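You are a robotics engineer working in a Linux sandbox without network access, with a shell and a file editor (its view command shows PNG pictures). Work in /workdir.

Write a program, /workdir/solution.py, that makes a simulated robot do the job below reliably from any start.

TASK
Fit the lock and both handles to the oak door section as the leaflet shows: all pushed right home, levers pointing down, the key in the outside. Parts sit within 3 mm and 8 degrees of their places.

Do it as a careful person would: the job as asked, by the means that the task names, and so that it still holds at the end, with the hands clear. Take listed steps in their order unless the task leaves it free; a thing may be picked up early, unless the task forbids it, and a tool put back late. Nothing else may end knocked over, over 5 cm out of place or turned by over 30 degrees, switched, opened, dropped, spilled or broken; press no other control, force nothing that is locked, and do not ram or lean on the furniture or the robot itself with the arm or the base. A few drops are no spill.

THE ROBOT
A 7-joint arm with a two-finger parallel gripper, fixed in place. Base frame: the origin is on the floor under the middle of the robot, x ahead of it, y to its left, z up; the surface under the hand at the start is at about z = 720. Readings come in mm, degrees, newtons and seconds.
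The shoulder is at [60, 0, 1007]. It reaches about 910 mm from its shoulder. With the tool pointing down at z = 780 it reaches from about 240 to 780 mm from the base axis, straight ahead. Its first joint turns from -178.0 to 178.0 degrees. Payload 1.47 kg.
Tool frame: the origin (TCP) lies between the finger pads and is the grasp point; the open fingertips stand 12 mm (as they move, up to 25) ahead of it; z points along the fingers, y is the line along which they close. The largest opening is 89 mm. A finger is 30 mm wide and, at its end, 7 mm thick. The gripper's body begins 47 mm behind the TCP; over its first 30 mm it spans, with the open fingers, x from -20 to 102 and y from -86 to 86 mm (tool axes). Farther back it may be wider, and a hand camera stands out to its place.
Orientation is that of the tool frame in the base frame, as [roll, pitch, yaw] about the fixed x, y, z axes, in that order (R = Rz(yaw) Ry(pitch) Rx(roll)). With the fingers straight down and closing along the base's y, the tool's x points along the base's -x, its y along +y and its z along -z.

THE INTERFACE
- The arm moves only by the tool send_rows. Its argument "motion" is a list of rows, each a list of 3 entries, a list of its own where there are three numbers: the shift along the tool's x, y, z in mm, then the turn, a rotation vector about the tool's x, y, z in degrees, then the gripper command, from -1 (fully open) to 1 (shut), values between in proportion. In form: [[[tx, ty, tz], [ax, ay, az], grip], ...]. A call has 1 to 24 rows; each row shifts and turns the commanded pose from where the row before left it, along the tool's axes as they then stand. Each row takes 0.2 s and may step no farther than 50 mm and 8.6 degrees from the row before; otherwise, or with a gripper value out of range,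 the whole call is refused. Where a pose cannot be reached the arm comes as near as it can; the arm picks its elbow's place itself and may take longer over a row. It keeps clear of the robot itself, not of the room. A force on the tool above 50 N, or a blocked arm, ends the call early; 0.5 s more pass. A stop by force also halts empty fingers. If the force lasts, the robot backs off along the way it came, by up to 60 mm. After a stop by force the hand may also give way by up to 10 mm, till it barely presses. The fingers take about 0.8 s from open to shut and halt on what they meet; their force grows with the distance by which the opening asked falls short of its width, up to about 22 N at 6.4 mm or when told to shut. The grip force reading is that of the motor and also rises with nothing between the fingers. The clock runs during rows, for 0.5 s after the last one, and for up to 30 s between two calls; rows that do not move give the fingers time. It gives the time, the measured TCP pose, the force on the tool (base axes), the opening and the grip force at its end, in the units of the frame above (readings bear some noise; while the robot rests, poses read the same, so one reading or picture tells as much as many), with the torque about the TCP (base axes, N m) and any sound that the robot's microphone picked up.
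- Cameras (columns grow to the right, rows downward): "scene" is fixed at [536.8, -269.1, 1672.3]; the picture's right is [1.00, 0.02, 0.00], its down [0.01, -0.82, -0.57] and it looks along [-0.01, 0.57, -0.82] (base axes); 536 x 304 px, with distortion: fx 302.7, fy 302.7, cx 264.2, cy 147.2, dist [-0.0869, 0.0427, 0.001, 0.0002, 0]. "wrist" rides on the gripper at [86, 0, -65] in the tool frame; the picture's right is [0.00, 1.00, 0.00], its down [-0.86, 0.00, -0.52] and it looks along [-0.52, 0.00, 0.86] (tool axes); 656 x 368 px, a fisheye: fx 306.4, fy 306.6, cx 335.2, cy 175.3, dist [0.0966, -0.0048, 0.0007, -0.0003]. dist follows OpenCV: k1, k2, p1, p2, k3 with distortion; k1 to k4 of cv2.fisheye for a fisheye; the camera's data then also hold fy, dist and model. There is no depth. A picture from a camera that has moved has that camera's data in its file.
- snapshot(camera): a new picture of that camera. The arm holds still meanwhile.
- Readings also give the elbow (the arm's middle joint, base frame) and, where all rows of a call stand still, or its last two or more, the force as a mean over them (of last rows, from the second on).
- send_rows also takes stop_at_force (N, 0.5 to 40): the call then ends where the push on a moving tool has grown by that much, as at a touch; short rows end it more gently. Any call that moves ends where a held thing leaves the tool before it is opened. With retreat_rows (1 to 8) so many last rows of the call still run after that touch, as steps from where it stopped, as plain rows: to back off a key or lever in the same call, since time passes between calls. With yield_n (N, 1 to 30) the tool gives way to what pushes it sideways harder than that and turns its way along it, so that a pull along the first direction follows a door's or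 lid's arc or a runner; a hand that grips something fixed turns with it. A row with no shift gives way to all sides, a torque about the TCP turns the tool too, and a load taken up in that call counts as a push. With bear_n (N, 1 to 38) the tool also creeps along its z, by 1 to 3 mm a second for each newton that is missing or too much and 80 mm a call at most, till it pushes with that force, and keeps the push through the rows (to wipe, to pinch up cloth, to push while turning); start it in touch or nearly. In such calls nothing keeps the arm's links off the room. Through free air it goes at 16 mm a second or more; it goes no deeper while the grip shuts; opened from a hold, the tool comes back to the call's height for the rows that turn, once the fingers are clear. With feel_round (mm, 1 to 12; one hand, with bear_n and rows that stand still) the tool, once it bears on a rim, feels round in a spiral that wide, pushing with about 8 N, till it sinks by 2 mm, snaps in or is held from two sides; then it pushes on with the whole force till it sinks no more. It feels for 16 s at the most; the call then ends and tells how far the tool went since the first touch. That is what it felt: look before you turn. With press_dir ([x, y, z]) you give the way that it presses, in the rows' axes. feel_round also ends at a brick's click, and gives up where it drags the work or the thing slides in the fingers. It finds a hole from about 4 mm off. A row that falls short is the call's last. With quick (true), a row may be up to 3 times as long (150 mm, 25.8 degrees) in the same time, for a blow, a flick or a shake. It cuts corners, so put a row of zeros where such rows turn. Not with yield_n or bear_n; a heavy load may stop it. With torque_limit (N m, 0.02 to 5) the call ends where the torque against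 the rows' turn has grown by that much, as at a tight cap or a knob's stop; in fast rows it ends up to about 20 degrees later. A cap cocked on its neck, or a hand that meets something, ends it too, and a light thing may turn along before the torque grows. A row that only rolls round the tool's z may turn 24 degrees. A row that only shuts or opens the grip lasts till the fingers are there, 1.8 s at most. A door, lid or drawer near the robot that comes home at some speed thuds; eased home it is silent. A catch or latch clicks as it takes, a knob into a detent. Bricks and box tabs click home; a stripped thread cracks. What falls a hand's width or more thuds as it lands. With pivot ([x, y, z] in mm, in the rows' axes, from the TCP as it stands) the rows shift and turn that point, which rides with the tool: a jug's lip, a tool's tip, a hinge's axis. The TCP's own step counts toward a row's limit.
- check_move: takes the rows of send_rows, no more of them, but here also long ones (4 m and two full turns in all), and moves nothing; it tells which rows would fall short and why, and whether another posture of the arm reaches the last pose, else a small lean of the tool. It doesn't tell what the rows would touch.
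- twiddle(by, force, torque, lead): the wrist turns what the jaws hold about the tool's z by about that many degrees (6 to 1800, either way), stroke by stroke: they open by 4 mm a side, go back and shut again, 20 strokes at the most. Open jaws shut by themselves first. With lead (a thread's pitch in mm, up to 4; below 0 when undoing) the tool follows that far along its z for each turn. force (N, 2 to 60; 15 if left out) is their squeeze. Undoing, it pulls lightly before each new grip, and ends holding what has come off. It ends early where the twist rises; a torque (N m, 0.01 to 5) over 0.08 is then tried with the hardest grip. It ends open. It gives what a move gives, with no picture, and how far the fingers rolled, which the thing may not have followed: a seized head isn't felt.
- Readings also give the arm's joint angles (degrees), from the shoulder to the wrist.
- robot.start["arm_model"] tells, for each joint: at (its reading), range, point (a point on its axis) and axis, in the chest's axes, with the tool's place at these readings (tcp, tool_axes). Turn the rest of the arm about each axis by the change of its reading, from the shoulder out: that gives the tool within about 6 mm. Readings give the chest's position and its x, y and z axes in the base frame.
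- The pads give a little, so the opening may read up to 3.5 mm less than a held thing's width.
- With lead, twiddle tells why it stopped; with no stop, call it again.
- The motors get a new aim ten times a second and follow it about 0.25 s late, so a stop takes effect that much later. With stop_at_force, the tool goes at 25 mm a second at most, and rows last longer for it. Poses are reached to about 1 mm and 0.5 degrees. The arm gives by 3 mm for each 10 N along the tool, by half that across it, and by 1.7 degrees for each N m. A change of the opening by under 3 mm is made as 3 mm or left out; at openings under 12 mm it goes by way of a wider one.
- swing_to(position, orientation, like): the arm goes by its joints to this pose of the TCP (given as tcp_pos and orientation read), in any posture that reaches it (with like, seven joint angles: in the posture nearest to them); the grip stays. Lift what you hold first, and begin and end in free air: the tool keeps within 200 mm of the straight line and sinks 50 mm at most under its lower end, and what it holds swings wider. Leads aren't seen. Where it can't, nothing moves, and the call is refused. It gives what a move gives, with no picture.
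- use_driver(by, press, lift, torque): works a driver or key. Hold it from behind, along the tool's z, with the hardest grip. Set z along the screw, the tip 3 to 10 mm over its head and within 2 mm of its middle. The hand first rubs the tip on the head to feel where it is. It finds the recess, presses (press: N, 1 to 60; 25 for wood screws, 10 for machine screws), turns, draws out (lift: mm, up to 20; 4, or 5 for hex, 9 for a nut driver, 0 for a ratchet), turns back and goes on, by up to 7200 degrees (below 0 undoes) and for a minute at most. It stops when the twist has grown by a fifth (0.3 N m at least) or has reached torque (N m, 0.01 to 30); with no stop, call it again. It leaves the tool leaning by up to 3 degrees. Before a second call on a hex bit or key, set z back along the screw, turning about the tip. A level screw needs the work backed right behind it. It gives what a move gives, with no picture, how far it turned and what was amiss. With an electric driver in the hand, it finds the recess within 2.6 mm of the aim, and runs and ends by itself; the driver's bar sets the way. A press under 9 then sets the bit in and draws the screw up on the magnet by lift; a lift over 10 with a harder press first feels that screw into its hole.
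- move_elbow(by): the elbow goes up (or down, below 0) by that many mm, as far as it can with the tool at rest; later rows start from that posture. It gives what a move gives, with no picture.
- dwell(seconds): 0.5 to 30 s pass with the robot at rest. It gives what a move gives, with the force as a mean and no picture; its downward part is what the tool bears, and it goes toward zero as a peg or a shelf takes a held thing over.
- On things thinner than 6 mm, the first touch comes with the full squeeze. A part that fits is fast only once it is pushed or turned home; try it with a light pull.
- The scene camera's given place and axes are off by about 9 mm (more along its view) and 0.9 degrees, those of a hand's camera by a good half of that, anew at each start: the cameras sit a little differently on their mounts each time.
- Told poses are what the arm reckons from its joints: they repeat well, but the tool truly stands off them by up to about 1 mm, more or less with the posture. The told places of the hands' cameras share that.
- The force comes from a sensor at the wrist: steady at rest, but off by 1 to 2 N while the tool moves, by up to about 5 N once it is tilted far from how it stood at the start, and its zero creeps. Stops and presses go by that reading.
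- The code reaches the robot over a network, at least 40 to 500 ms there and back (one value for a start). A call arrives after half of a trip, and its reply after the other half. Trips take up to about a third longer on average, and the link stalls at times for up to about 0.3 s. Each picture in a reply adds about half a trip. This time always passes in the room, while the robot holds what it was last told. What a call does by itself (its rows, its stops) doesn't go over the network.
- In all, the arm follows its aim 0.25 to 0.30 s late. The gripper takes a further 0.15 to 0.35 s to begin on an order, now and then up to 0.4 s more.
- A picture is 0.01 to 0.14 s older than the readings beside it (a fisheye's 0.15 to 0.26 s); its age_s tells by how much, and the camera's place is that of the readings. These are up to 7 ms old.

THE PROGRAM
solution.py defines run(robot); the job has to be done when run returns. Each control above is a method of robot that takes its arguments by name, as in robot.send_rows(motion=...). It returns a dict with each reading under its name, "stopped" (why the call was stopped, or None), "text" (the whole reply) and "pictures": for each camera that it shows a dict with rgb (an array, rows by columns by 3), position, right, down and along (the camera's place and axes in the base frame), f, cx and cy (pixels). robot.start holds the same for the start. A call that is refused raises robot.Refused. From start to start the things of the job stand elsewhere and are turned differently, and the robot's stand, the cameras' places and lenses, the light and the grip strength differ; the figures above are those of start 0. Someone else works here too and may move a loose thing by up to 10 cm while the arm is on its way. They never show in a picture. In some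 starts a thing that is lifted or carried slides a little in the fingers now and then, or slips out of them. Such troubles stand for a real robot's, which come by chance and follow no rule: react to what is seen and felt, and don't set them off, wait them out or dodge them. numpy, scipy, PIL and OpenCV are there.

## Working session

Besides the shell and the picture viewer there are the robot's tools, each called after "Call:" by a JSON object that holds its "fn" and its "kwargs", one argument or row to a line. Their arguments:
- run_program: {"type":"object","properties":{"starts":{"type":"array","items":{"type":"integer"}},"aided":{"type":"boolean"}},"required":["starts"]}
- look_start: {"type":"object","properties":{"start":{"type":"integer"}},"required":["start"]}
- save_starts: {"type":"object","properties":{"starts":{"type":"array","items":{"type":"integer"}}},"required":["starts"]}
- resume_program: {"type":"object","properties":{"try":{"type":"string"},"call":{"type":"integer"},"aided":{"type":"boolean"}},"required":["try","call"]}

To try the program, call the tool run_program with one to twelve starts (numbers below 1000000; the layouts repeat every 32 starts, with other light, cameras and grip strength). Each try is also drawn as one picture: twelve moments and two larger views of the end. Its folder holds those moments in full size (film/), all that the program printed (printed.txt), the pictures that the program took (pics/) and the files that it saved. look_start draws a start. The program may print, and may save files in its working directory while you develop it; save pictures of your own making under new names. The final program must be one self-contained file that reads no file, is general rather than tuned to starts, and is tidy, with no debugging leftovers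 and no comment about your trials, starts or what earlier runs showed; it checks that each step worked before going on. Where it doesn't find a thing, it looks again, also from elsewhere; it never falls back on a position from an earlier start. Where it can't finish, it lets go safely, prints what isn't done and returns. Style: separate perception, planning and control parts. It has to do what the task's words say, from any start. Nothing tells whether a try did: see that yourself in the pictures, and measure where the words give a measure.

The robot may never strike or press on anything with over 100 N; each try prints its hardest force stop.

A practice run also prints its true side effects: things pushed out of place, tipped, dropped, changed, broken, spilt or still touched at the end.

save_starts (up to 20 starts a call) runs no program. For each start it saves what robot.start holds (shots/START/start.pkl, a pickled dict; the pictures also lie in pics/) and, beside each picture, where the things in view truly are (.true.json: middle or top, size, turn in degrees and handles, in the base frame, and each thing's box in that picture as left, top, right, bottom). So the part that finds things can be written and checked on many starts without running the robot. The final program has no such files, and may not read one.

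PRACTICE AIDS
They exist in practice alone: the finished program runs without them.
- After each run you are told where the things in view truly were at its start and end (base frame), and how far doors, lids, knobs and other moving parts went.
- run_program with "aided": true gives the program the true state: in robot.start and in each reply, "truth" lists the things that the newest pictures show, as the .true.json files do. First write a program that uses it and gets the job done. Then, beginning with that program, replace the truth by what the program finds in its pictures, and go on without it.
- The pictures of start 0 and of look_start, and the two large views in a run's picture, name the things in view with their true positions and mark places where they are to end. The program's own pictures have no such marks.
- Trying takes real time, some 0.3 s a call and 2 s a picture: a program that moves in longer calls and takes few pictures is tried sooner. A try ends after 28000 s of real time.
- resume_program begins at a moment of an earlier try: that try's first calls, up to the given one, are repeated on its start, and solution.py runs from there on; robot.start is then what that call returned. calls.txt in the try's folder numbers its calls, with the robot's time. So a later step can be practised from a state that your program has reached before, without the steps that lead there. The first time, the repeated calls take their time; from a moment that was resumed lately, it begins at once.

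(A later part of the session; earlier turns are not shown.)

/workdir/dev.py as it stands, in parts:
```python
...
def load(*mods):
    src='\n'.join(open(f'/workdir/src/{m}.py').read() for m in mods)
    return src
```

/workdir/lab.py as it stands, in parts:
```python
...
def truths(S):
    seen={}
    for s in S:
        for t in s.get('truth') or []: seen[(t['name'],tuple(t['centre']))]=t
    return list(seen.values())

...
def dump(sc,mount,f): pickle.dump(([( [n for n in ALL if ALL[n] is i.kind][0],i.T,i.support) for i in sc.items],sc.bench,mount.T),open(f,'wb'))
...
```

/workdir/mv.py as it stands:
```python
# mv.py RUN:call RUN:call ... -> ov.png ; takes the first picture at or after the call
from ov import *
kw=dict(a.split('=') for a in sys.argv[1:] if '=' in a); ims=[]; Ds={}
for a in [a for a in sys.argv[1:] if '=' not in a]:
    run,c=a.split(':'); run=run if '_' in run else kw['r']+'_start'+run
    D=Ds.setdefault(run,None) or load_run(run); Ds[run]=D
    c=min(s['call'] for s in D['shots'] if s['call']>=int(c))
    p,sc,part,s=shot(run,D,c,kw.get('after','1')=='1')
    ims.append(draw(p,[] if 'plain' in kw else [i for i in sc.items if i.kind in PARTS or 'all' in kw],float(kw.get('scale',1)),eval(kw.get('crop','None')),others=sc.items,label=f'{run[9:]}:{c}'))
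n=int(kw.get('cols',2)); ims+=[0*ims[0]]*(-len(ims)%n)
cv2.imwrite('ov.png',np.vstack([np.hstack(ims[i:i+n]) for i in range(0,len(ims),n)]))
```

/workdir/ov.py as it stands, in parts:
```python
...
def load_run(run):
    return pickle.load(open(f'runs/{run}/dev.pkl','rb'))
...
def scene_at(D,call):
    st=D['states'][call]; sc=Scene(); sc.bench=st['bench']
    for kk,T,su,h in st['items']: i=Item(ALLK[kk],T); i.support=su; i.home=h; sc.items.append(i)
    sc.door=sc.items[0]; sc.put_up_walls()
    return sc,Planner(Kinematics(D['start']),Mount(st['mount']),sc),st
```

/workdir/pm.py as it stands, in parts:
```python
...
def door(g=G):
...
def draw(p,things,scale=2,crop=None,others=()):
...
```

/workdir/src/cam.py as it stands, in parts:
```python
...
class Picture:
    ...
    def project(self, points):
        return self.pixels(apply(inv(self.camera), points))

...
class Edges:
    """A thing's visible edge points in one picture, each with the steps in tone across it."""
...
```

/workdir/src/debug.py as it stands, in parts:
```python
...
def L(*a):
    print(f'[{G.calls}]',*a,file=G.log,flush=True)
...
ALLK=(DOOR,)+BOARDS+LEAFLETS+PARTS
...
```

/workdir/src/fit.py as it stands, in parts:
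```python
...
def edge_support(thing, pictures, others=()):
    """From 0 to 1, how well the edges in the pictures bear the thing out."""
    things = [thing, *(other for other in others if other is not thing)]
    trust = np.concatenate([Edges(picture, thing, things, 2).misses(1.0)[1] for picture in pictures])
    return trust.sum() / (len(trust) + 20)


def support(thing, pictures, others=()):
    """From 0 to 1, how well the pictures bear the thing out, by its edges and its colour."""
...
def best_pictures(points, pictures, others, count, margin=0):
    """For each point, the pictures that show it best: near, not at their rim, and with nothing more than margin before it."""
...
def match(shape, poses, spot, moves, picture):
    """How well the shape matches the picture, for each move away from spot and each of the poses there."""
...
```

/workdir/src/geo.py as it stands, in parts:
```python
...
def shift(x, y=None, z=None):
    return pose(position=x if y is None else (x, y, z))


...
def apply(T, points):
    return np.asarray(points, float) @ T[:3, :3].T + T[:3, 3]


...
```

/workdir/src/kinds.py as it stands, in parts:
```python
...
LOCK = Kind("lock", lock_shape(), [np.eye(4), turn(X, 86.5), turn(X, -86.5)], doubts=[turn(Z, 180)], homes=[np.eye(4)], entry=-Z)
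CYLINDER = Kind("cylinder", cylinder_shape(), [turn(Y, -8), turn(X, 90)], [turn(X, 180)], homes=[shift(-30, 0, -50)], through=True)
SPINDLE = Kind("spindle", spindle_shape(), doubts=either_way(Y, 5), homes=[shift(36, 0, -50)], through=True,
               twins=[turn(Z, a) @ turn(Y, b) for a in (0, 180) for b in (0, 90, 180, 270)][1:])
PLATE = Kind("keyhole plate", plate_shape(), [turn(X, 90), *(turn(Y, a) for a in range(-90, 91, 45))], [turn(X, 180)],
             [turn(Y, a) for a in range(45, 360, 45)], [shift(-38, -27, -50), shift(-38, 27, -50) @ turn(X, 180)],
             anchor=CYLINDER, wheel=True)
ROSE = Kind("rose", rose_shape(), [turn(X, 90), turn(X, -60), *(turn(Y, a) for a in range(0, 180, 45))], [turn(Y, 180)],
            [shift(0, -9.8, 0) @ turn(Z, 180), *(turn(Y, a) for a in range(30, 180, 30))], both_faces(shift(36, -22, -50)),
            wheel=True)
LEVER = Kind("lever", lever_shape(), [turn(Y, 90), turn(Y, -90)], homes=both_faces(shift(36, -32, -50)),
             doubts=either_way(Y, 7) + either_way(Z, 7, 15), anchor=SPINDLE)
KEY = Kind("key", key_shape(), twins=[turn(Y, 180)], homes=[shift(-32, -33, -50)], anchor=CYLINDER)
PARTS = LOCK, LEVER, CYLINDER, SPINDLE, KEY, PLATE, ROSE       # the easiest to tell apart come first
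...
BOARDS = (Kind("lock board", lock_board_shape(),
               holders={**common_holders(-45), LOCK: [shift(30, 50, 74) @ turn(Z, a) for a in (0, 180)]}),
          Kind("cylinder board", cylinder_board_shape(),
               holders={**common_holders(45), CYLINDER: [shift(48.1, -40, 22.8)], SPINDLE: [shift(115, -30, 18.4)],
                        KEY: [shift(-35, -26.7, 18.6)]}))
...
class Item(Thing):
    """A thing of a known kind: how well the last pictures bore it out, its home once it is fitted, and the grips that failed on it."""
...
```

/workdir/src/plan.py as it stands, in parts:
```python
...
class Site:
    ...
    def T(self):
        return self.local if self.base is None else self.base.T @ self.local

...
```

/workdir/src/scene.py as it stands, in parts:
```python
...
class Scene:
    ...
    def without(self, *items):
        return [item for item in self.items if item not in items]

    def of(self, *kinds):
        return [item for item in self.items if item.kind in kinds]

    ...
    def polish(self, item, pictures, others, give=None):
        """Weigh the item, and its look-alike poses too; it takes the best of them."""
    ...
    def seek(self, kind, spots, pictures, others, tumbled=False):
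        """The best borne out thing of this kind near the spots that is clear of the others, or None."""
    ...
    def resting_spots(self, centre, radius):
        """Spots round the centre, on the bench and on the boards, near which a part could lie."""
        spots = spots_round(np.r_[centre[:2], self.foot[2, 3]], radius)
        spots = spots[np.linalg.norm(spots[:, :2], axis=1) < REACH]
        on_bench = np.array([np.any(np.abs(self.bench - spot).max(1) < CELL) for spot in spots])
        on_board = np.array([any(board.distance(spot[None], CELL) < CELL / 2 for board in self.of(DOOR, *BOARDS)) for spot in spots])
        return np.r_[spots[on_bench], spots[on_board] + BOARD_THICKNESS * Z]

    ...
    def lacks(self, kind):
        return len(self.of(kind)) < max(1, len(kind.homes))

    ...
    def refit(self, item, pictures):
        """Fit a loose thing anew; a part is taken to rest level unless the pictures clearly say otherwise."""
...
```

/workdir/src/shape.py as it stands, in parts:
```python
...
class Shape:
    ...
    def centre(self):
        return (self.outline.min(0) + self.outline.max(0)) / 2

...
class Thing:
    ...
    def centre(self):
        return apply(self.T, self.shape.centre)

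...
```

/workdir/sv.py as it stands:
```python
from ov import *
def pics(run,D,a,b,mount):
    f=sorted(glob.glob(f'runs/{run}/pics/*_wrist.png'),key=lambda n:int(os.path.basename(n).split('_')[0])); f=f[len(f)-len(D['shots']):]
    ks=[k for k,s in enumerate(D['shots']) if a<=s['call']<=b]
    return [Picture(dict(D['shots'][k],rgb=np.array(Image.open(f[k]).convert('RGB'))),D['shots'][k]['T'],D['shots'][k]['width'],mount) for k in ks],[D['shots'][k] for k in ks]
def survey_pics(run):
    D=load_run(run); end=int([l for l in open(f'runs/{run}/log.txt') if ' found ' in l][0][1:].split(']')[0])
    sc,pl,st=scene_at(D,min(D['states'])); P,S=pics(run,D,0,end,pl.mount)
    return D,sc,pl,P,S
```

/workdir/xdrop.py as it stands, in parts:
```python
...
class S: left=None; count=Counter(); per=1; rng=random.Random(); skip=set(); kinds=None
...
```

View /workdir/ov.png

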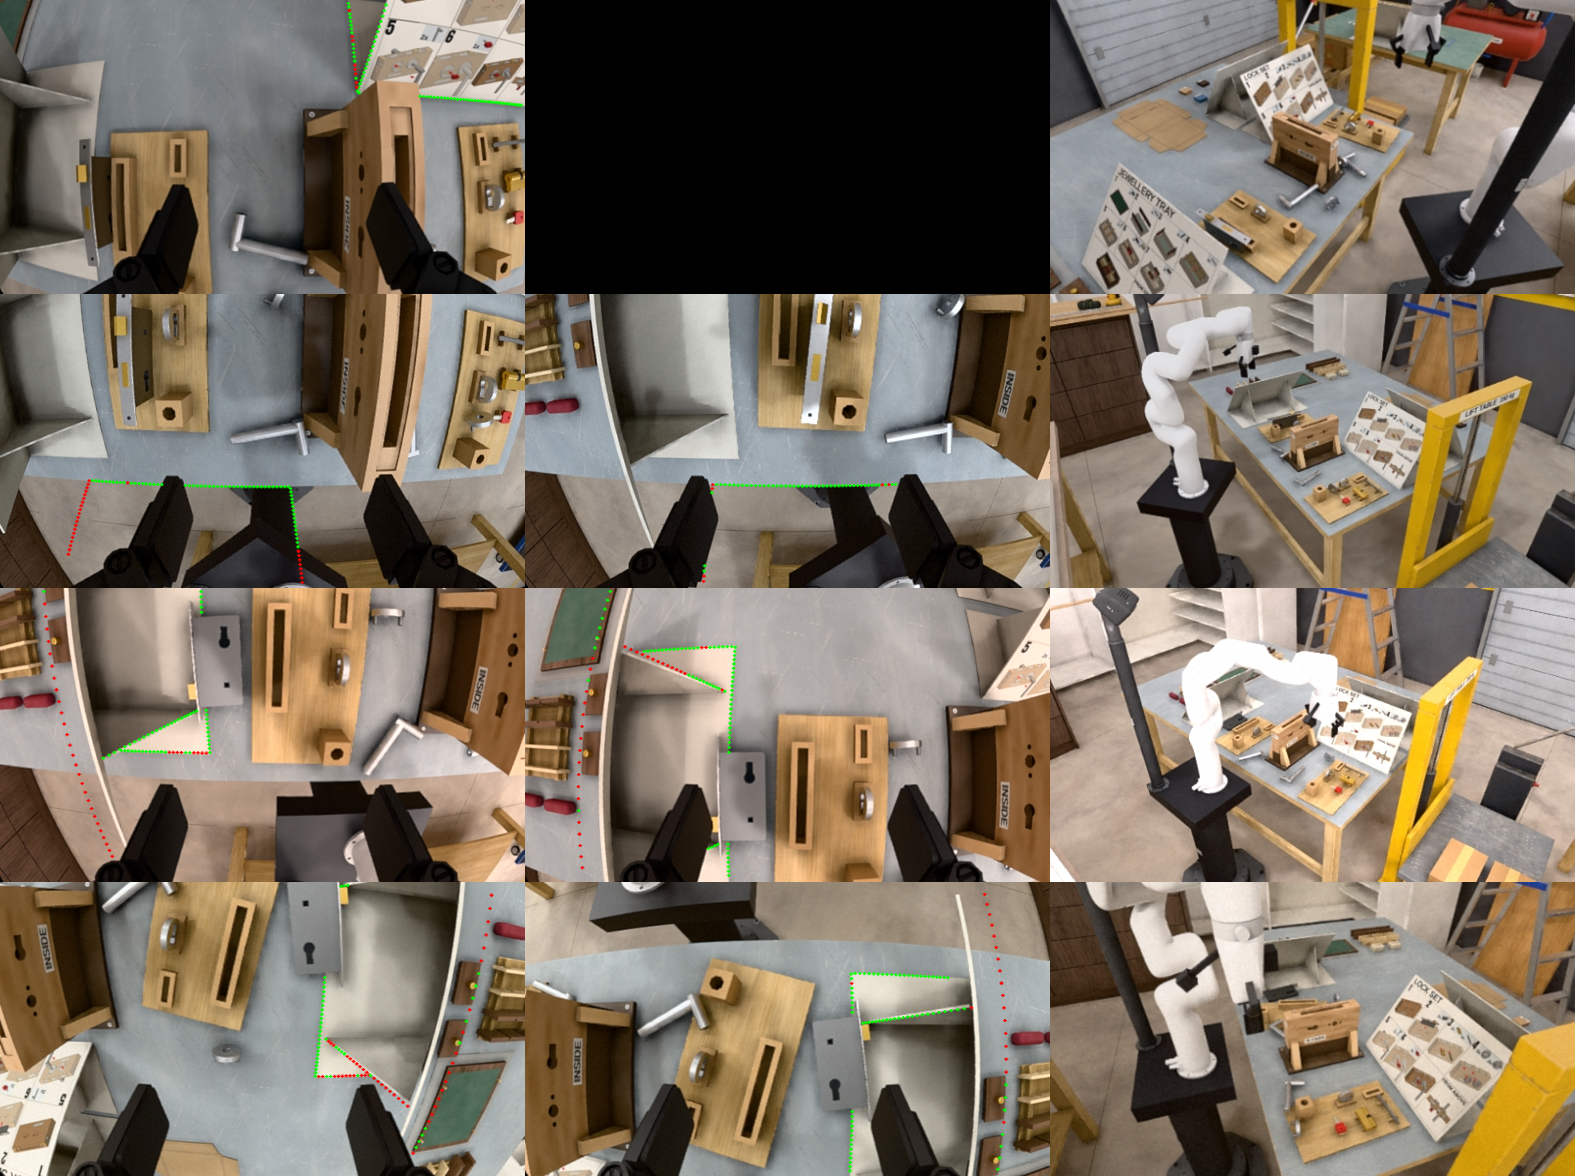

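```bash
cd /workdir; cat ed.py; cat > t57.py <<'E'
# plate against rose at close looks
from sv import *
import re
for run in sys.argv[1:]:
    D=load_run(run); L=open(f'runs/{run}/log.txt').read().split('\n'); n=0
    for i,l in enumerate(L):
        m=re.match(r'\[(\d+)\] == (rose|keyhole plate) at \[(.*?)\]',l)
        if not m or n>=6: continue
        c=int(m[1]); nxt=[x for x in L[i+1:i+6] if ' review ' in x]
        if not nxt or c not in D['states']: continue
        sc,pl,st=scene_at(D,c); P,S=pics(run,D,c+1,int(nxt[0][1:].split(']')[0]),pl.mount)
        if len(P)<2 or not S[0]['truth']: continue
        at=apply(sc.foot,[float(v) for v in m[3].split()]); part=min(sc.of(PLATE,ROSE),key=lambda p:np.linalg.norm(p.centre-at)); n+=1
        sc.refit(part,P); kind=ROSE if part.kind is PLATE else PLATE; t=time.process_time()
        r=sc.polish(Item(kind,part.T@shift(0,4.9 if kind is ROSE else -4.9,0)),P,sc.without(part))
        TR=truths(S); print(run[:3],run[9:],c,part.kind.name[:4],f'{part.support:.2f} rival {r.support:.2f} d {part.support-r.support:+.2f} e{err(part,TR):.0f}/{err(r,TR):.0f} up{abs(part.T[2,1]):.1f} {time.process_time()-t:.0f}s',flush=True)
E
(python3 t57.py 045_start{10,11,12,13,16,17} 042_start{3,5} > o1.txt 2>&1 &  python3 t57.py 045_start{18,19,20,21} 042_start{7,8,9} > o2.txt 2>&1; wait); cat o1.txt o2.txt | sort -k9 -n | awk 'NR<=22 || NR%6==0'
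```

```text
def sub(f,a,b,n=1):
    s=open(f'src/{f}.py').read(); assert s.count(a)>=1,(f,a); open(f'src/{f}.py','w').write(s.replace(a,b) if n==0 else s.replace(a,b,n))
def between(f,a,b,new):
    """replace from the start of a up to (not including) b"""
    s=open(f'src/{f}.py').read(); i=s.index(a); j=s.index(b,i) if b else len(s); open(f'src/{f}.py','w').write(s[:i]+new+s[j:])
045 12 3555 rose 0.41 rival 0.52 d -0.11 e105/1 up0.0 0s
045 12 3895 rose 0.37 rival 0.46 d -0.09 e171/1 up0.0 1s
045 17 3794 rose 0.30 rival 0.37 d -0.07 e246/222 up0.0 0s
045 11 751 rose 0.48 rival 0.52 d -0.04 e1/156 up0.0 1s
045 19 753 keyh 0.39 rival 0.41 d -0.03 e186/1 up0.0 1s
045 19 848 keyh 0.04 rival 0.05 d -0.01 e48/227 up0.0 0s
042 3 312 keyh 0.58 rival 0.48 d +0.10 e0/146 up0.0 0s
042 3 382 keyh 0.53 rival 0.45 d +0.08 e1/221 up0.0 0s
042 3 404 rose 0.00 rival 0.00 d +0.00 e1/260 up1.0 0s
042 3 405 rose 0.47 rival 0.40 d +0.06 e0/219 up0.0 0s
042 3 472 rose 0.67 rival 0.55 d +0.12 e1/260 up1.0 0s
042 3 509 rose 0.50 rival 0.42 d +0.09 e1/112 up0.0 0s
042 5 230 keyh 0.57 rival 0.48 d +0.09 e2/177 up0.0 1s
042 5 302 keyh 0.57 rival 0.42 d +0.15 e1/210 up0.0 0s
042 5 372 rose 0.68 rival 0.57 d +0.11 e2/421 up1.0 0s
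042 5 407 rose 0.64 rival 0.54 d +0.09 e1/194 up1.0 0s
042 5 442 rose 0.47 rival 0.43 d +0.04 e1/176 up0.0 1s
042 5 513 rose 0.45 rival 0.41 d +0.04 e2/184 up0.0 0s
042 7 240 keyh 0.55 rival 0.40 d +0.14 e1/166 up0.0 0s
042 7 308 keyh 0.52 rival 0.40 d +0.12 e1/147 up0.0 0s
042 7 379 rose 0.44 rival 0.43 d +0.01 e1/160 up0.0 1s
042 7 387 rose 0.41 rival 0.37 d +0.03 e1/156 up0.0 0s
042 7 492 rose 0.37 rival 0.32 d +0.05 e1/159 up0.0 0s
042 9 227 keyh 0.53 rival 0.41 d +0.12 e0/151 up0.0 0s
045 10 3699 rose 0.71 rival 0.55 d +0.15 e1/190 up0.9 0s
045 11 784 rose 0.51 rival 0.45 d +0.06 e0/203 up0.0 0s
045 13 3576 rose 0.55 rival 0.50 d +0.05 e2/93 up0.0 0s
045 16 777 keyh 0.56 rival 0.41 d +0.15 e2/126 up0.0 0s
045 17 3849 rose 0.60 rival 0.49 d +0.11 e0/163 up1.0 0s
045 19 761 keyh 0.40 rival 0.32 d +0.08 e2/192 up0.0 0s
045 20 489 keyh 0.67 rival 0.48 d +0.19 e1/133 up1.0 0s
045 21 2589 keyh 0.64 rival 0.49 d +0.15 e1/179 up0.0 0s
```

```bash
cd /workdir; cat > t58.py <<'E'
# close crops of a part: RUN:call:kind ...
from sv import *
rows=[]
for a in sys.argv[1:]:
    run,c=a.split(':'); c=int(c); D=load_run(run); L=open(f'runs/{run}/log.txt').read().split('\n')
    i=[k for k,l in enumerate(L) if l.startswith(f'[{c}] == ') and ' at ' in l][0]; nxt=[x for x in L[i+1:i+6] if ' review ' in x]
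    sc,pl,st=scene_at(D,c); P,S=pics(run,D,c+1,int(nxt[0][1:].split(']')[0]),pl.mount)
    at=apply(sc.foot,[float(v) for v in L[i].split('[')[2].split(']')[0].split()]); part=min(sc.of(*PARTS),key=lambda p:np.linalg.norm(p.centre-at)); sc.refit(part,P)
    ims=[]
    for p in P[:3]:
        u,v=p.project(part.centre[None])[0].round().astype(int); u=np.clip(u,55,600); v=np.clip(v,55,312); crop=(u-52,v-52,u+52,v+52)
        ims+=[draw(p,[],2.5,crop,label=f'{run[9:]}:{c} {part.support:.2f}'),draw(p,[part],2.5,crop,sc.items)]
    rows.append(np.hstack(ims+[0*ims[0]]*(6-len(ims))))
cv2.imwrite('ov.png',np.vstack(rows))
E
python3 t58.py 042_start7:379 042_start7:492 042_start5:442 045_start11:751 045_start19:761
```

```text
(no output)
```

View /workdir/ov.png

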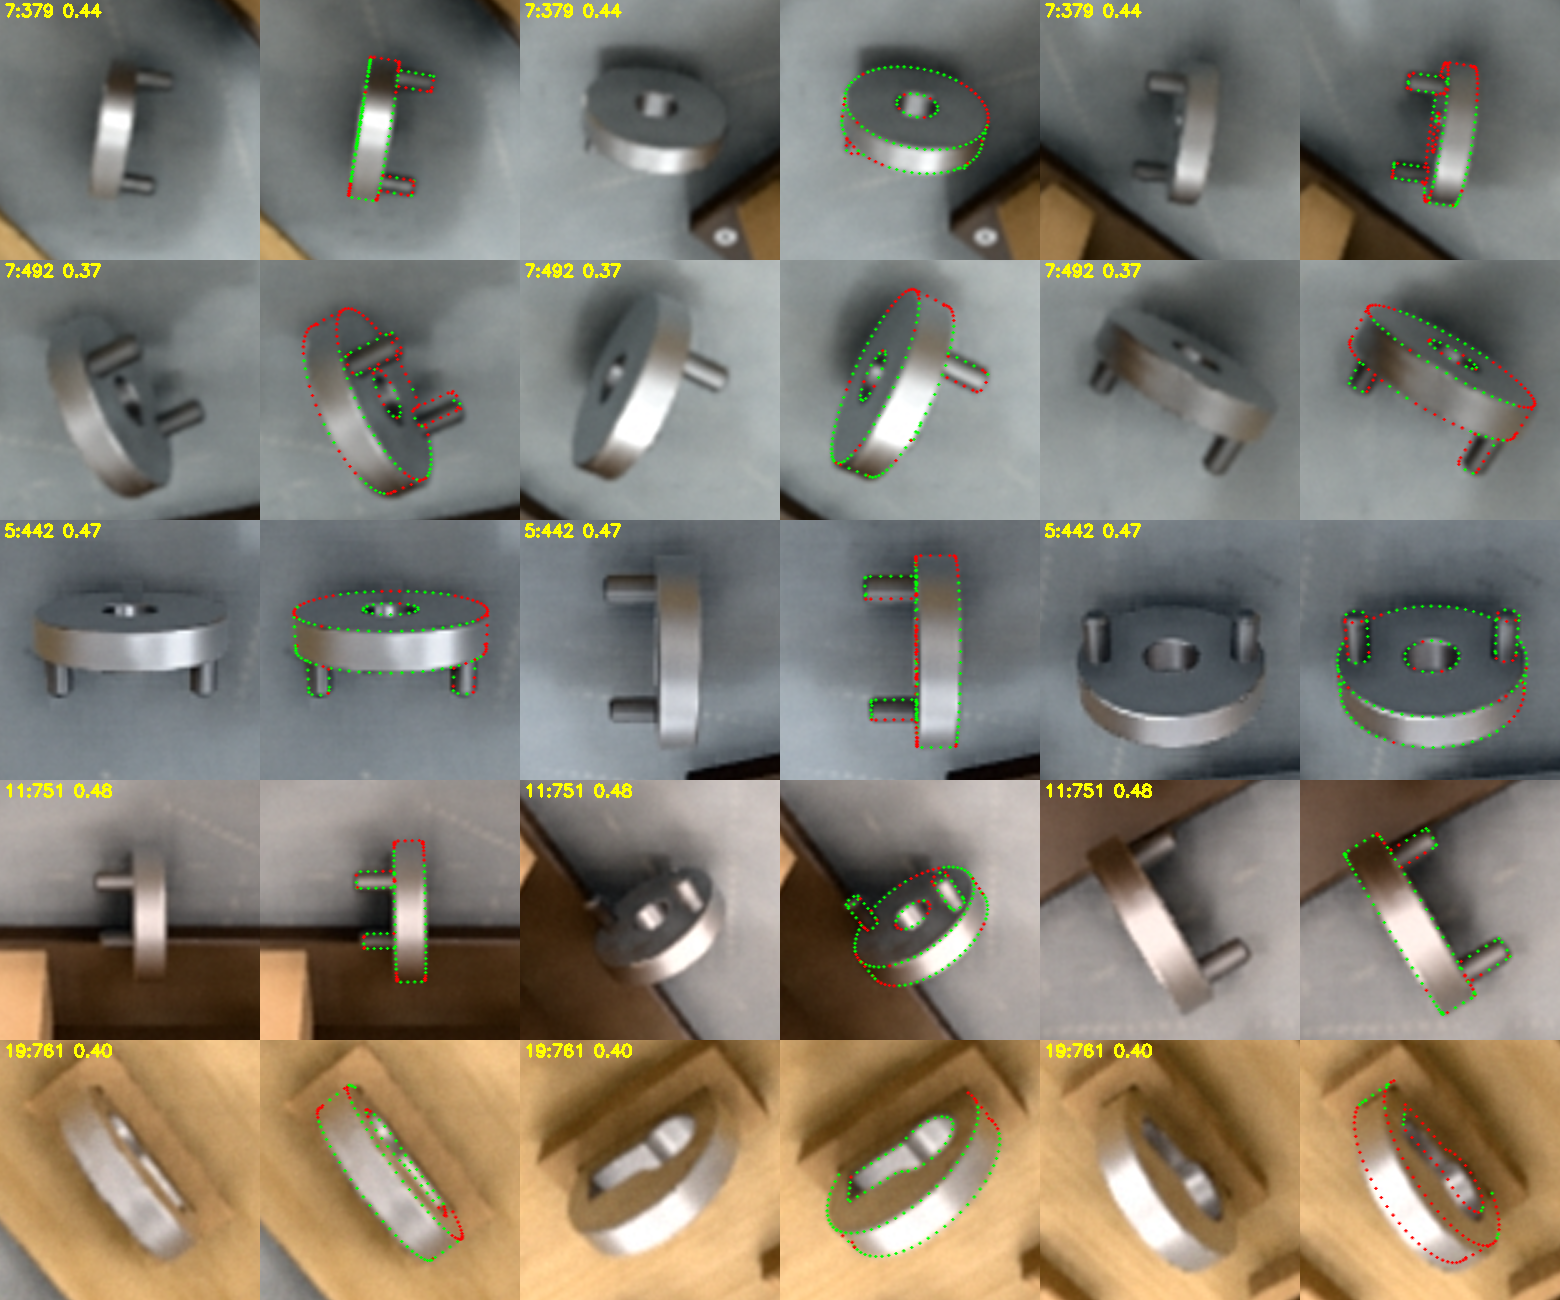

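```bash
cd /workdir; cat > t59.py <<'E'
# dataset of true and false candidates in survey pictures
from sv import *
out=[]
for run in sys.argv[2:]:
    D,sc,pl,P,S=survey_pics(run); TR=truths(S)
    if any(sc.lacks(k) for k in BOARDS+PARTS): continue
    for it in sc.of(*PARTS):
        if err(it,TR)<12: out.append((run,ALLK.index(it.kind),it.T,True))
    for kind in (ROSE,PLATE,LEVER,SPINDLE,KEY,CYLINDER,LOCK):
        b=sc.seek(kind,sc.resting_spots(sc.door.centre,600),P,sc.items)
        if b: out.append((run,ALLK.index(kind),b.T,False))
pickle.dump(out,open(sys.argv[1],'wb'))
E
(python3 t59.py ds1.pkl 045_start{10,11,13,14,15} 042_start{3,5} > o1.txt 2>&1 &  python3 t59.py ds2.pkl 045_start{16,17,18,20} 042_start{7,8,9} > o2.txt 2>&1; wait); cat o1.txt o2.txt
cat > t60.py <<'E'
from sv import *
import collections
DS=pickle.load(open('ds1.pkl','rb'))+pickle.load(open('ds2.pkl','rb')); res=collections.defaultdict(list)
def loose(thing,pictures,others,r,spread,half=8.0,pw=1):
    things=[thing,*(o for o in others if o is not thing)]; g=np.arange(-r,r+.01,0.5); sh=np.array([(a,b) for a in g for b in g if np.hypot(a,b)<=r+.01]); tot=n=0
    for p in pictures:
        e=Edges(p,thing,things,2+int(np.ceil(r)))
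        if not len(e.points): continue
        ways=e.offsets[None]-(sh@e.normals.T)[:,:,None]
        tr=(e.strengths**2/(e.strengths**2+half**2))[None]*np.exp(-.5*(ways/spread)**2)
        best=np.argmax(tr*e.strengths[None]**.5,2)[...,None]
        tot+=np.take_along_axis(tr,best,2)[...,0].sum(1).max(); n+=len(e.points)
    return tot/(n+20)
V=[(0,1,8),(1.5,1,8),(1.5,.7,8),(1.5,.5,8),(1.5,.7,5),(1.5,.5,5),(1.5,.5,3)]
for run in sorted({d[0] for d in DS}):
    D,sc,pl,P,S=survey_pics(run)
    for r,k,T,ok in DS:
        if r!=run: continue
        it=Item(ALLK[k],T); others=[o for o in sc.items if not(ok and np.allclose(o.T,T))]
        views=best_pictures(it.centre[None],P,others,5)[0]
        if not views: continue
        col=support(it,views,others)/max(edge_support(it,views,others),1e-6)*min(1,.6+.2*len(views))
        res[it.kind.name,ok].append([col*loose(it,views,others,*v) for v in V])
print(V)
for k in PARTS:
    t,f=np.array(res[k.name,True]),np.array(res[k.name,False])
    print(k.name,len(t),len(f)); print('  true min',t.min(0),'p20',np.percentile(t,20,0)); print('  false max',f.max(0),'p80',np.percentile(f,80,0),'sep',(t.mean(0)-f.mean(0))/np.hypot(t.std(0),f.std(0)))
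E
python3 t60.py
```

```text
[(0, 1, 8), (1.5, 1, 8), (1.5, 0.7, 8), (1.5, 0.5, 8), (1.5, 0.7, 5), (1.5, 0.5, 5), (1.5, 0.5, 3)]
lock 14 10
  true min [0.52 0.53 0.48 0.43 0.55 0.48 0.52] p20 [0.58 0.67 0.6  0.52 0.66 0.57 0.61]
  false max [0.35 0.36 0.3  0.27 0.34 0.31 0.34] p80 [0.32 0.34 0.29 0.26 0.33 0.29 0.31] sep [4.04 4.91 4.75 4.24 5.24 4.53 4.77]
lever 28 14
  true min [0.32 0.43 0.35 0.28 0.42 0.34 0.38] p20 [0.42 0.48 0.42 0.35 0.5  0.42 0.47]
  false max [0.4  0.42 0.39 0.36 0.41 0.38 0.39] p80 [0.35 0.37 0.34 0.3  0.37 0.32 0.34] sep [2.01 2.73 2.38 1.89 3.34 2.6  2.88]
cylinder 14 12
  true min [0.41 0.59 0.53 0.46 0.62 0.52 0.55] p20 [0.56 0.63 0.56 0.48 0.63 0.54 0.59]
  false max [0.43 0.47 0.43 0.39 0.46 0.42 0.44] p80 [0.37 0.38 0.34 0.29 0.36 0.32 0.33] sep [2.95 4.76 4.06 3.44 4.81 3.98 4.23]
spindle 14 13
  true min [0.36 0.62 0.53 0.44 0.6  0.49 0.53] p20 [0.56 0.64 0.56 0.47 0.64 0.53 0.56]
  false max [0.51 0.52 0.46 0.39 0.52 0.44 0.48] p80 [0.36 0.37 0.35 0.33 0.39 0.35 0.39] sep [2.2  3.41 3.28 3.   3.03 2.83 2.53]
key 14 10
  true min [0.5  0.71 0.64 0.55 0.69 0.58 0.6 ] p20 [0.63 0.73 0.65 0.58 0.71 0.62 0.64]
  false max [0.49 0.5  0.47 0.42 0.52 0.47 0.52] p80 [0.33 0.35 0.33 0.3  0.39 0.36 0.4 ] sep [3.1  3.9  3.78 3.58 3.27 3.13 2.7 ]
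keyhole plate 28 10
  true min [0.42 0.49 0.42 0.35 0.48 0.4  0.43] p20 [0.47 0.55 0.5  0.42 0.57 0.48 0.51]
  false max [0.45 0.48 0.44 0.4  0.55 0.5  0.57] p80 [0.4  0.42 0.38 0.35 0.43 0.39 0.43] sep [2.24 2.87 2.52 2.06 2.39 1.94 1.83]
rose 27 13
  true min [0.33 0.36 0.31 0.26 0.36 0.29 0.32] p20 [0.38 0.47 0.42 0.36 0.49 0.42 0.46]
  false max [0.44 0.46 0.43 0.43 0.51 0.46 0.5 ] p80 [0.39 0.42 0.39 0.35 0.45 0.41 0.44] sep [1.29 1.55 1.35 1.15 1.58 1.3  1.42]
```

```bash
cd /workdir; cat > t61.py <<'E'
from sv import *
DS=pickle.load(open('ds1.pkl','rb'))+pickle.load(open('ds2.pkl','rb')); C=[]
for run in sorted({d[0] for d in DS}):
    D,sc,pl,P,S=survey_pics(run)
    for r,k,T,ok in DS:
        if r!=run or ALLK[k] not in (ROSE,PLATE): continue
        it=Item(ALLK[k],T); others=[o for o in sc.items if not(ok and np.allclose(o.T,T))]
        views=best_pictures(it.centre[None],P,others,5)[0]
        if not views: continue
        s=support(it,views,others)*min(1,.6+.2*len(views)); ims=[]
        for p in views[:2]:
            u,v=p.project(it.centre[None])[0].round().astype(int); u=np.clip(u,36,619); v=np.clip(v,36,331); crop=(u-32,v-32,u+32,v+32)
            ims+=[draw(p,[],2,crop,label=f'{"T" if ok else "F"}{s:.2f} {len(views)}'),draw(p,[it],2,crop,others)]
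        C.append((ok,s,np.hstack(ims+[0*ims[0]]*(4-len(ims)))))
F=[c[2] for c in sorted(C,key=lambda c:-c[1]) if not c[0]][:12]; T=[c[2] for c in sorted(C,key=lambda c:c[1]) if c[0]][:9]
A=F+T
cv2.imwrite('ov.png',np.vstack([np.hstack(A[i:i+3]) for i in range(0,21,3)]))
E
python3 t61.py
```

```text
(no output)
```

View /workdir/ov.png

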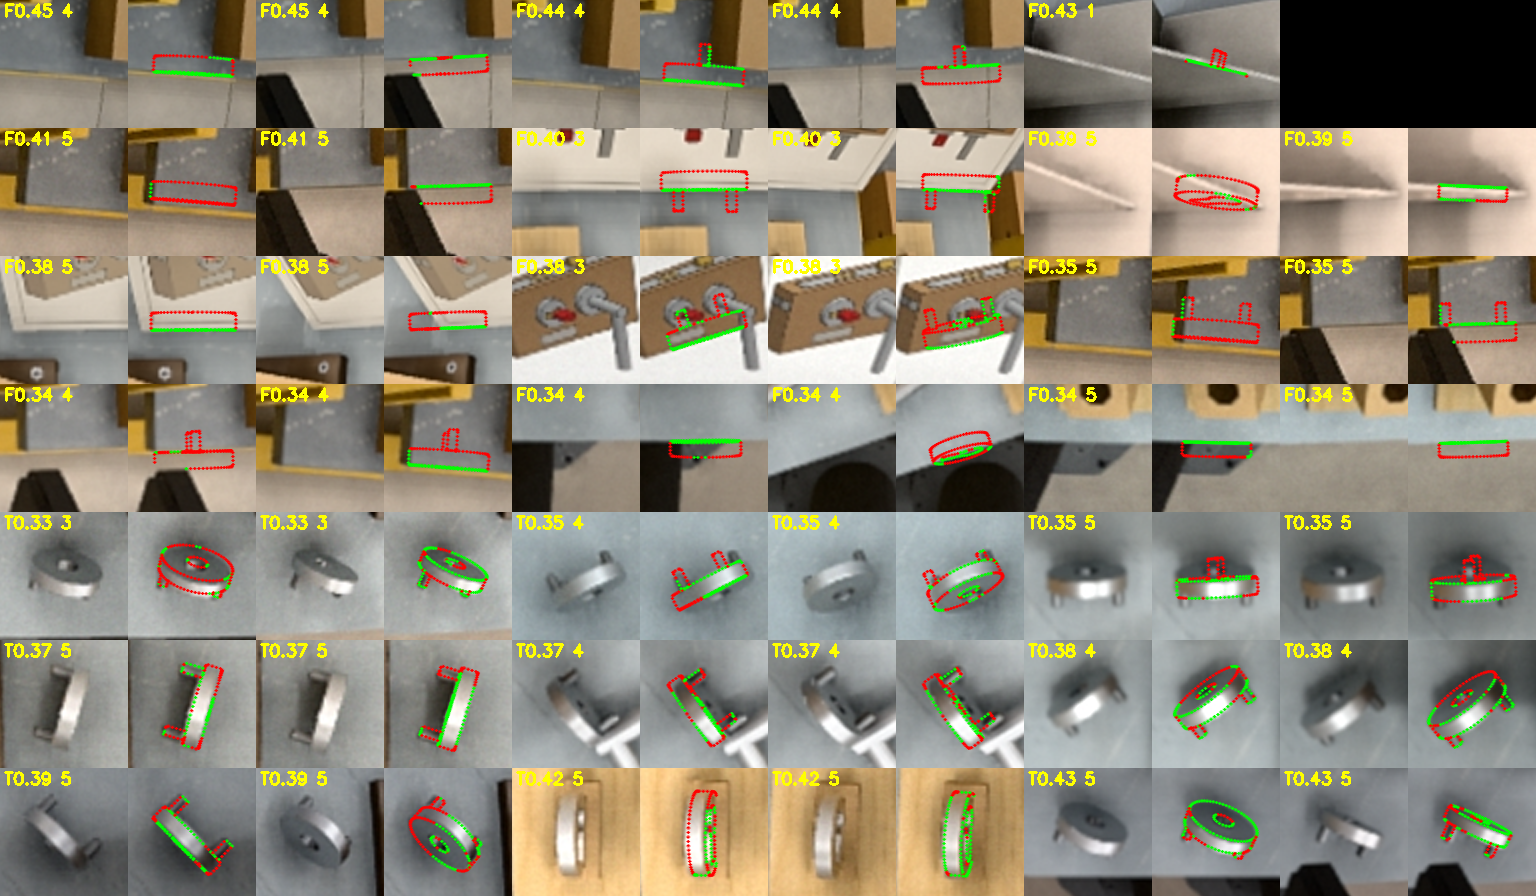

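```bash
cd /workdir; python3 - <<'E'
s=open('t60.py').read()
a=s.index('def loose'); b=s.index('for run in')
s=s[:a]+'''def loose(thing,pictures,others,r,ns,pw,fore):
    things=[thing,*(o for o in others if o is not thing)]; g=np.arange(-r,r+.01,0.75); sh=np.array([(a,b) for a in g for b in g if np.hypot(a,b)<=r*1.2]); tot=n=0
    for p in pictures:
        e=Edges(p,thing,things,2+int(np.ceil(r)))
        if len(e.points)<3: continue
        ways=e.offsets[None]-(sh@e.normals.T)[:,:,None]
        tr=((e.strengths**2/(e.strengths**2+64))[None]*np.exp(-.5*ways**2)).max(2)
        w=np.ones(len(e.points))
        if fore:
            d=cdist(e.origin,e.origin); w=1/np.exp(-.5*(d/fore)**2).sum(1); w*=len(w)/w.sum()
        tr=tr[np.argmax(tr@w)]
        c=e.origin-e.origin.mean(0)
        if ns>0:
            U=np.linalg.svd(c,full_matrices=False)[0]; sec=((np.arctan2(U[:,1],U[:,0])/2/np.pi+.5/ns)%1*ns).astype(int)%ns
        else:
            nn=e.normals*np.sign(np.sum(e.normals*c,1)+1e-9)[:,None]; sec=((np.arctan2(nn[:,1],nn[:,0])/2/np.pi)%1*-ns).astype(int)%-ns
        W=np.bincount(sec,w); m=np.bincount(sec,w*tr)/np.maximum(W,1e-9)
        tot+=(W@m**pw/W.sum())**(1/pw)*len(w); n+=len(w)
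    return tot/(n+20)
V=[(1.5,1,1,0),(1.5,1,1,1.5),(1.5,4,.5,0),(1.5,4,.5,1.5),(1.5,4,.25,1.5),(1.5,8,.5,1.5),(1.5,-8,.5,1.5),(1.5,-8,.25,1.5),(2.25,4,.25,1.5)]
'''+s[b:]
open('t60.py','w').write(s)
E
python3 t60.py
```

```text
[(1.5, 1, 1, 0), (1.5, 1, 1, 1.5), (1.5, 4, 0.5, 0), (1.5, 4, 0.5, 1.5), (1.5, 4, 0.25, 1.5), (1.5, 8, 0.5, 1.5), (1.5, -8, 0.5, 1.5), (1.5, -8, 0.25, 1.5), (2.25, 4, 0.25, 1.5)]
lock 14 10
  true min [0.53 0.54 0.52 0.53 0.53 0.53 0.53 0.52 0.53] p20 [0.66 0.66 0.66 0.66 0.65 0.65 0.65 0.65 0.66]
  false max [0.36 0.28 0.32 0.25 0.24 0.24 0.22 0.19 0.24] p80 [0.34 0.26 0.31 0.22 0.21 0.19 0.19 0.15 0.21] sep [4.91 6.12 5.35 6.33 6.2  6.51 6.63 6.66 6.35]
lever 28 14
  true min [0.43 0.43 0.42 0.42 0.42 0.42 0.42 0.41 0.42] p20 [0.48 0.48 0.47 0.47 0.47 0.47 0.47 0.46 0.47]
  false max [0.42 0.41 0.4  0.39 0.38 0.34 0.33 0.32 0.38] p80 [0.37 0.39 0.35 0.35 0.34 0.3  0.3  0.25 0.35] sep [2.72 2.66 2.91 2.87 2.79 3.46 3.56 3.87 2.71]
cylinder 14 12
  true min [0.59 0.6  0.58 0.6  0.6  0.6  0.6  0.59 0.6 ] p20 [0.63 0.65 0.63 0.65 0.65 0.65 0.65 0.65 0.64]
  false max [0.47 0.43 0.41 0.37 0.35 0.36 0.37 0.32 0.35] p80 [0.38 0.36 0.34 0.32 0.31 0.31 0.31 0.29 0.31] sep [4.86 5.23 5.37 5.85 5.99 5.97 5.9  6.22 5.96]
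spindle 14 13
  true min [0.62 0.63 0.61 0.63 0.63 0.63 0.63 0.63 0.63] p20 [0.64 0.65 0.64 0.65 0.64 0.65 0.65 0.64 0.65]
  false max [0.51 0.51 0.49 0.49 0.48 0.46 0.46 0.44 0.48] p80 [0.37 0.36 0.3  0.29 0.27 0.25 0.29 0.26 0.27] sep [3.41 3.57 3.71 3.9  3.8  4.1  4.03 4.07 3.84]
key 14 10
  true min [0.7  0.71 0.7  0.7  0.7  0.7  0.7  0.7  0.7 ] p20 [0.73 0.73 0.72 0.73 0.73 0.73 0.73 0.72 0.73]
  false max [0.5  0.46 0.47 0.43 0.42 0.42 0.38 0.34 0.42] p80 [0.35 0.35 0.33 0.33 0.32 0.32 0.33 0.31 0.33] sep [3.94 4.3  4.38 4.81 5.05 4.82 5.1  5.57 4.98]
keyhole plate 28 10
  true min [0.49 0.54 0.48 0.53 0.53 0.52 0.52 0.51 0.53] p20 [0.55 0.59 0.54 0.58 0.58 0.58 0.58 0.57 0.58]
  false max [0.48 0.4  0.44 0.36 0.35 0.33 0.34 0.3  0.35] p80 [0.43 0.36 0.4  0.3  0.26 0.29 0.29 0.24 0.27] sep [2.86 4.22 3.23 4.46 4.55 4.78 4.67 5.09 4.47]
rose 27 13
  true min [0.36 0.35 0.34 0.33 0.31 0.31 0.32 0.3  0.31] p20 [0.47 0.48 0.46 0.46 0.45 0.45 0.45 0.42 0.45]
  false max [0.46 0.37 0.43 0.35 0.33 0.34 0.33 0.3  0.33] p80 [0.41 0.34 0.36 0.29 0.27 0.27 0.25 0.22 0.29] sep [1.58 2.29 1.9  2.56 2.63 2.61 2.66 2.84 2.58]
```

```bash
cd /workdir; grep -n "nudge \|no way\|FAILED" runs/045_start{15,18,20,21}/log.txt | grep -v "lock" | cut -c10-100 | head -24; python3 mv.py r=045 15:77 13:77 18:548 15:500 18:865 21:2830 cols=2 scale=1
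```

```text
start15/log.txt:239:[506]  nudge cylinder 0 [-33.  73.  19.]
start15/log.txt:240:[506] SETBACK there is no way to get at the cylinder
start15/log.txt:266:[556]  nudge cylinder 1 [-33.  74.  19.]
start15/log.txt:267:[556] SETBACK there is no way to get at the cylinder
start15/log.txt:321:[675]  nudge cylinder 2 [-33.  74.  19.]
start15/log.txt:322:[675] SETBACK there is no way to get at the cylinder
start15/log.txt:327:[681]  nudge cylinder 3 [-32.  73.  18.]
start15/log.txt:328:[681] SETBACK there is no way to get at the cylinder
start15/log.txt:333:[687]  nudge cylinder 4 [-33.  74.  19.]
start15/log.txt:334:[687] SETBACK there is no way to get at the cylinder
start15/log.txt:339:[693]  nudge cylinder 5 [-33.  74.  20.]
start15/log.txt:340:[693] SETBACK there is no way to get at the cylinder
start15/log.txt:345:[699]  nudge cylinder 6 [-33.  74.  19.]
start15/log.txt:346:[699] SETBACK there is no way to get at the cylinder
start15/log.txt:347:[699] FAILED ['cylinder']
start18/log.txt:103:[223]  nudge cylinder 0 [ 18. 135.   7.]
start18/log.txt:125:[272]  nudge spindle 0 [  50. -308.   12.]
start18/log.txt:262:[550]  nudge cylinder 0 [ 44. 120.   7.]
start18/log.txt:325:[635] FAILED ['cylinder']
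start18/log.txt:528:[1065] FAILED ['lever']
start20/log.txt:624:[1371]  nudge key 0 [   6. -111.    4.]
start20/log.txt:644:[1409]  nudge key 0 [   3. -112.    4.]
start20/log.txt:670:[1460]  nudge key 0 [   2. -112.    4.]
start20/log.txt:690:[1497]  nudge key 0 [  -3. -113.    4.]
```

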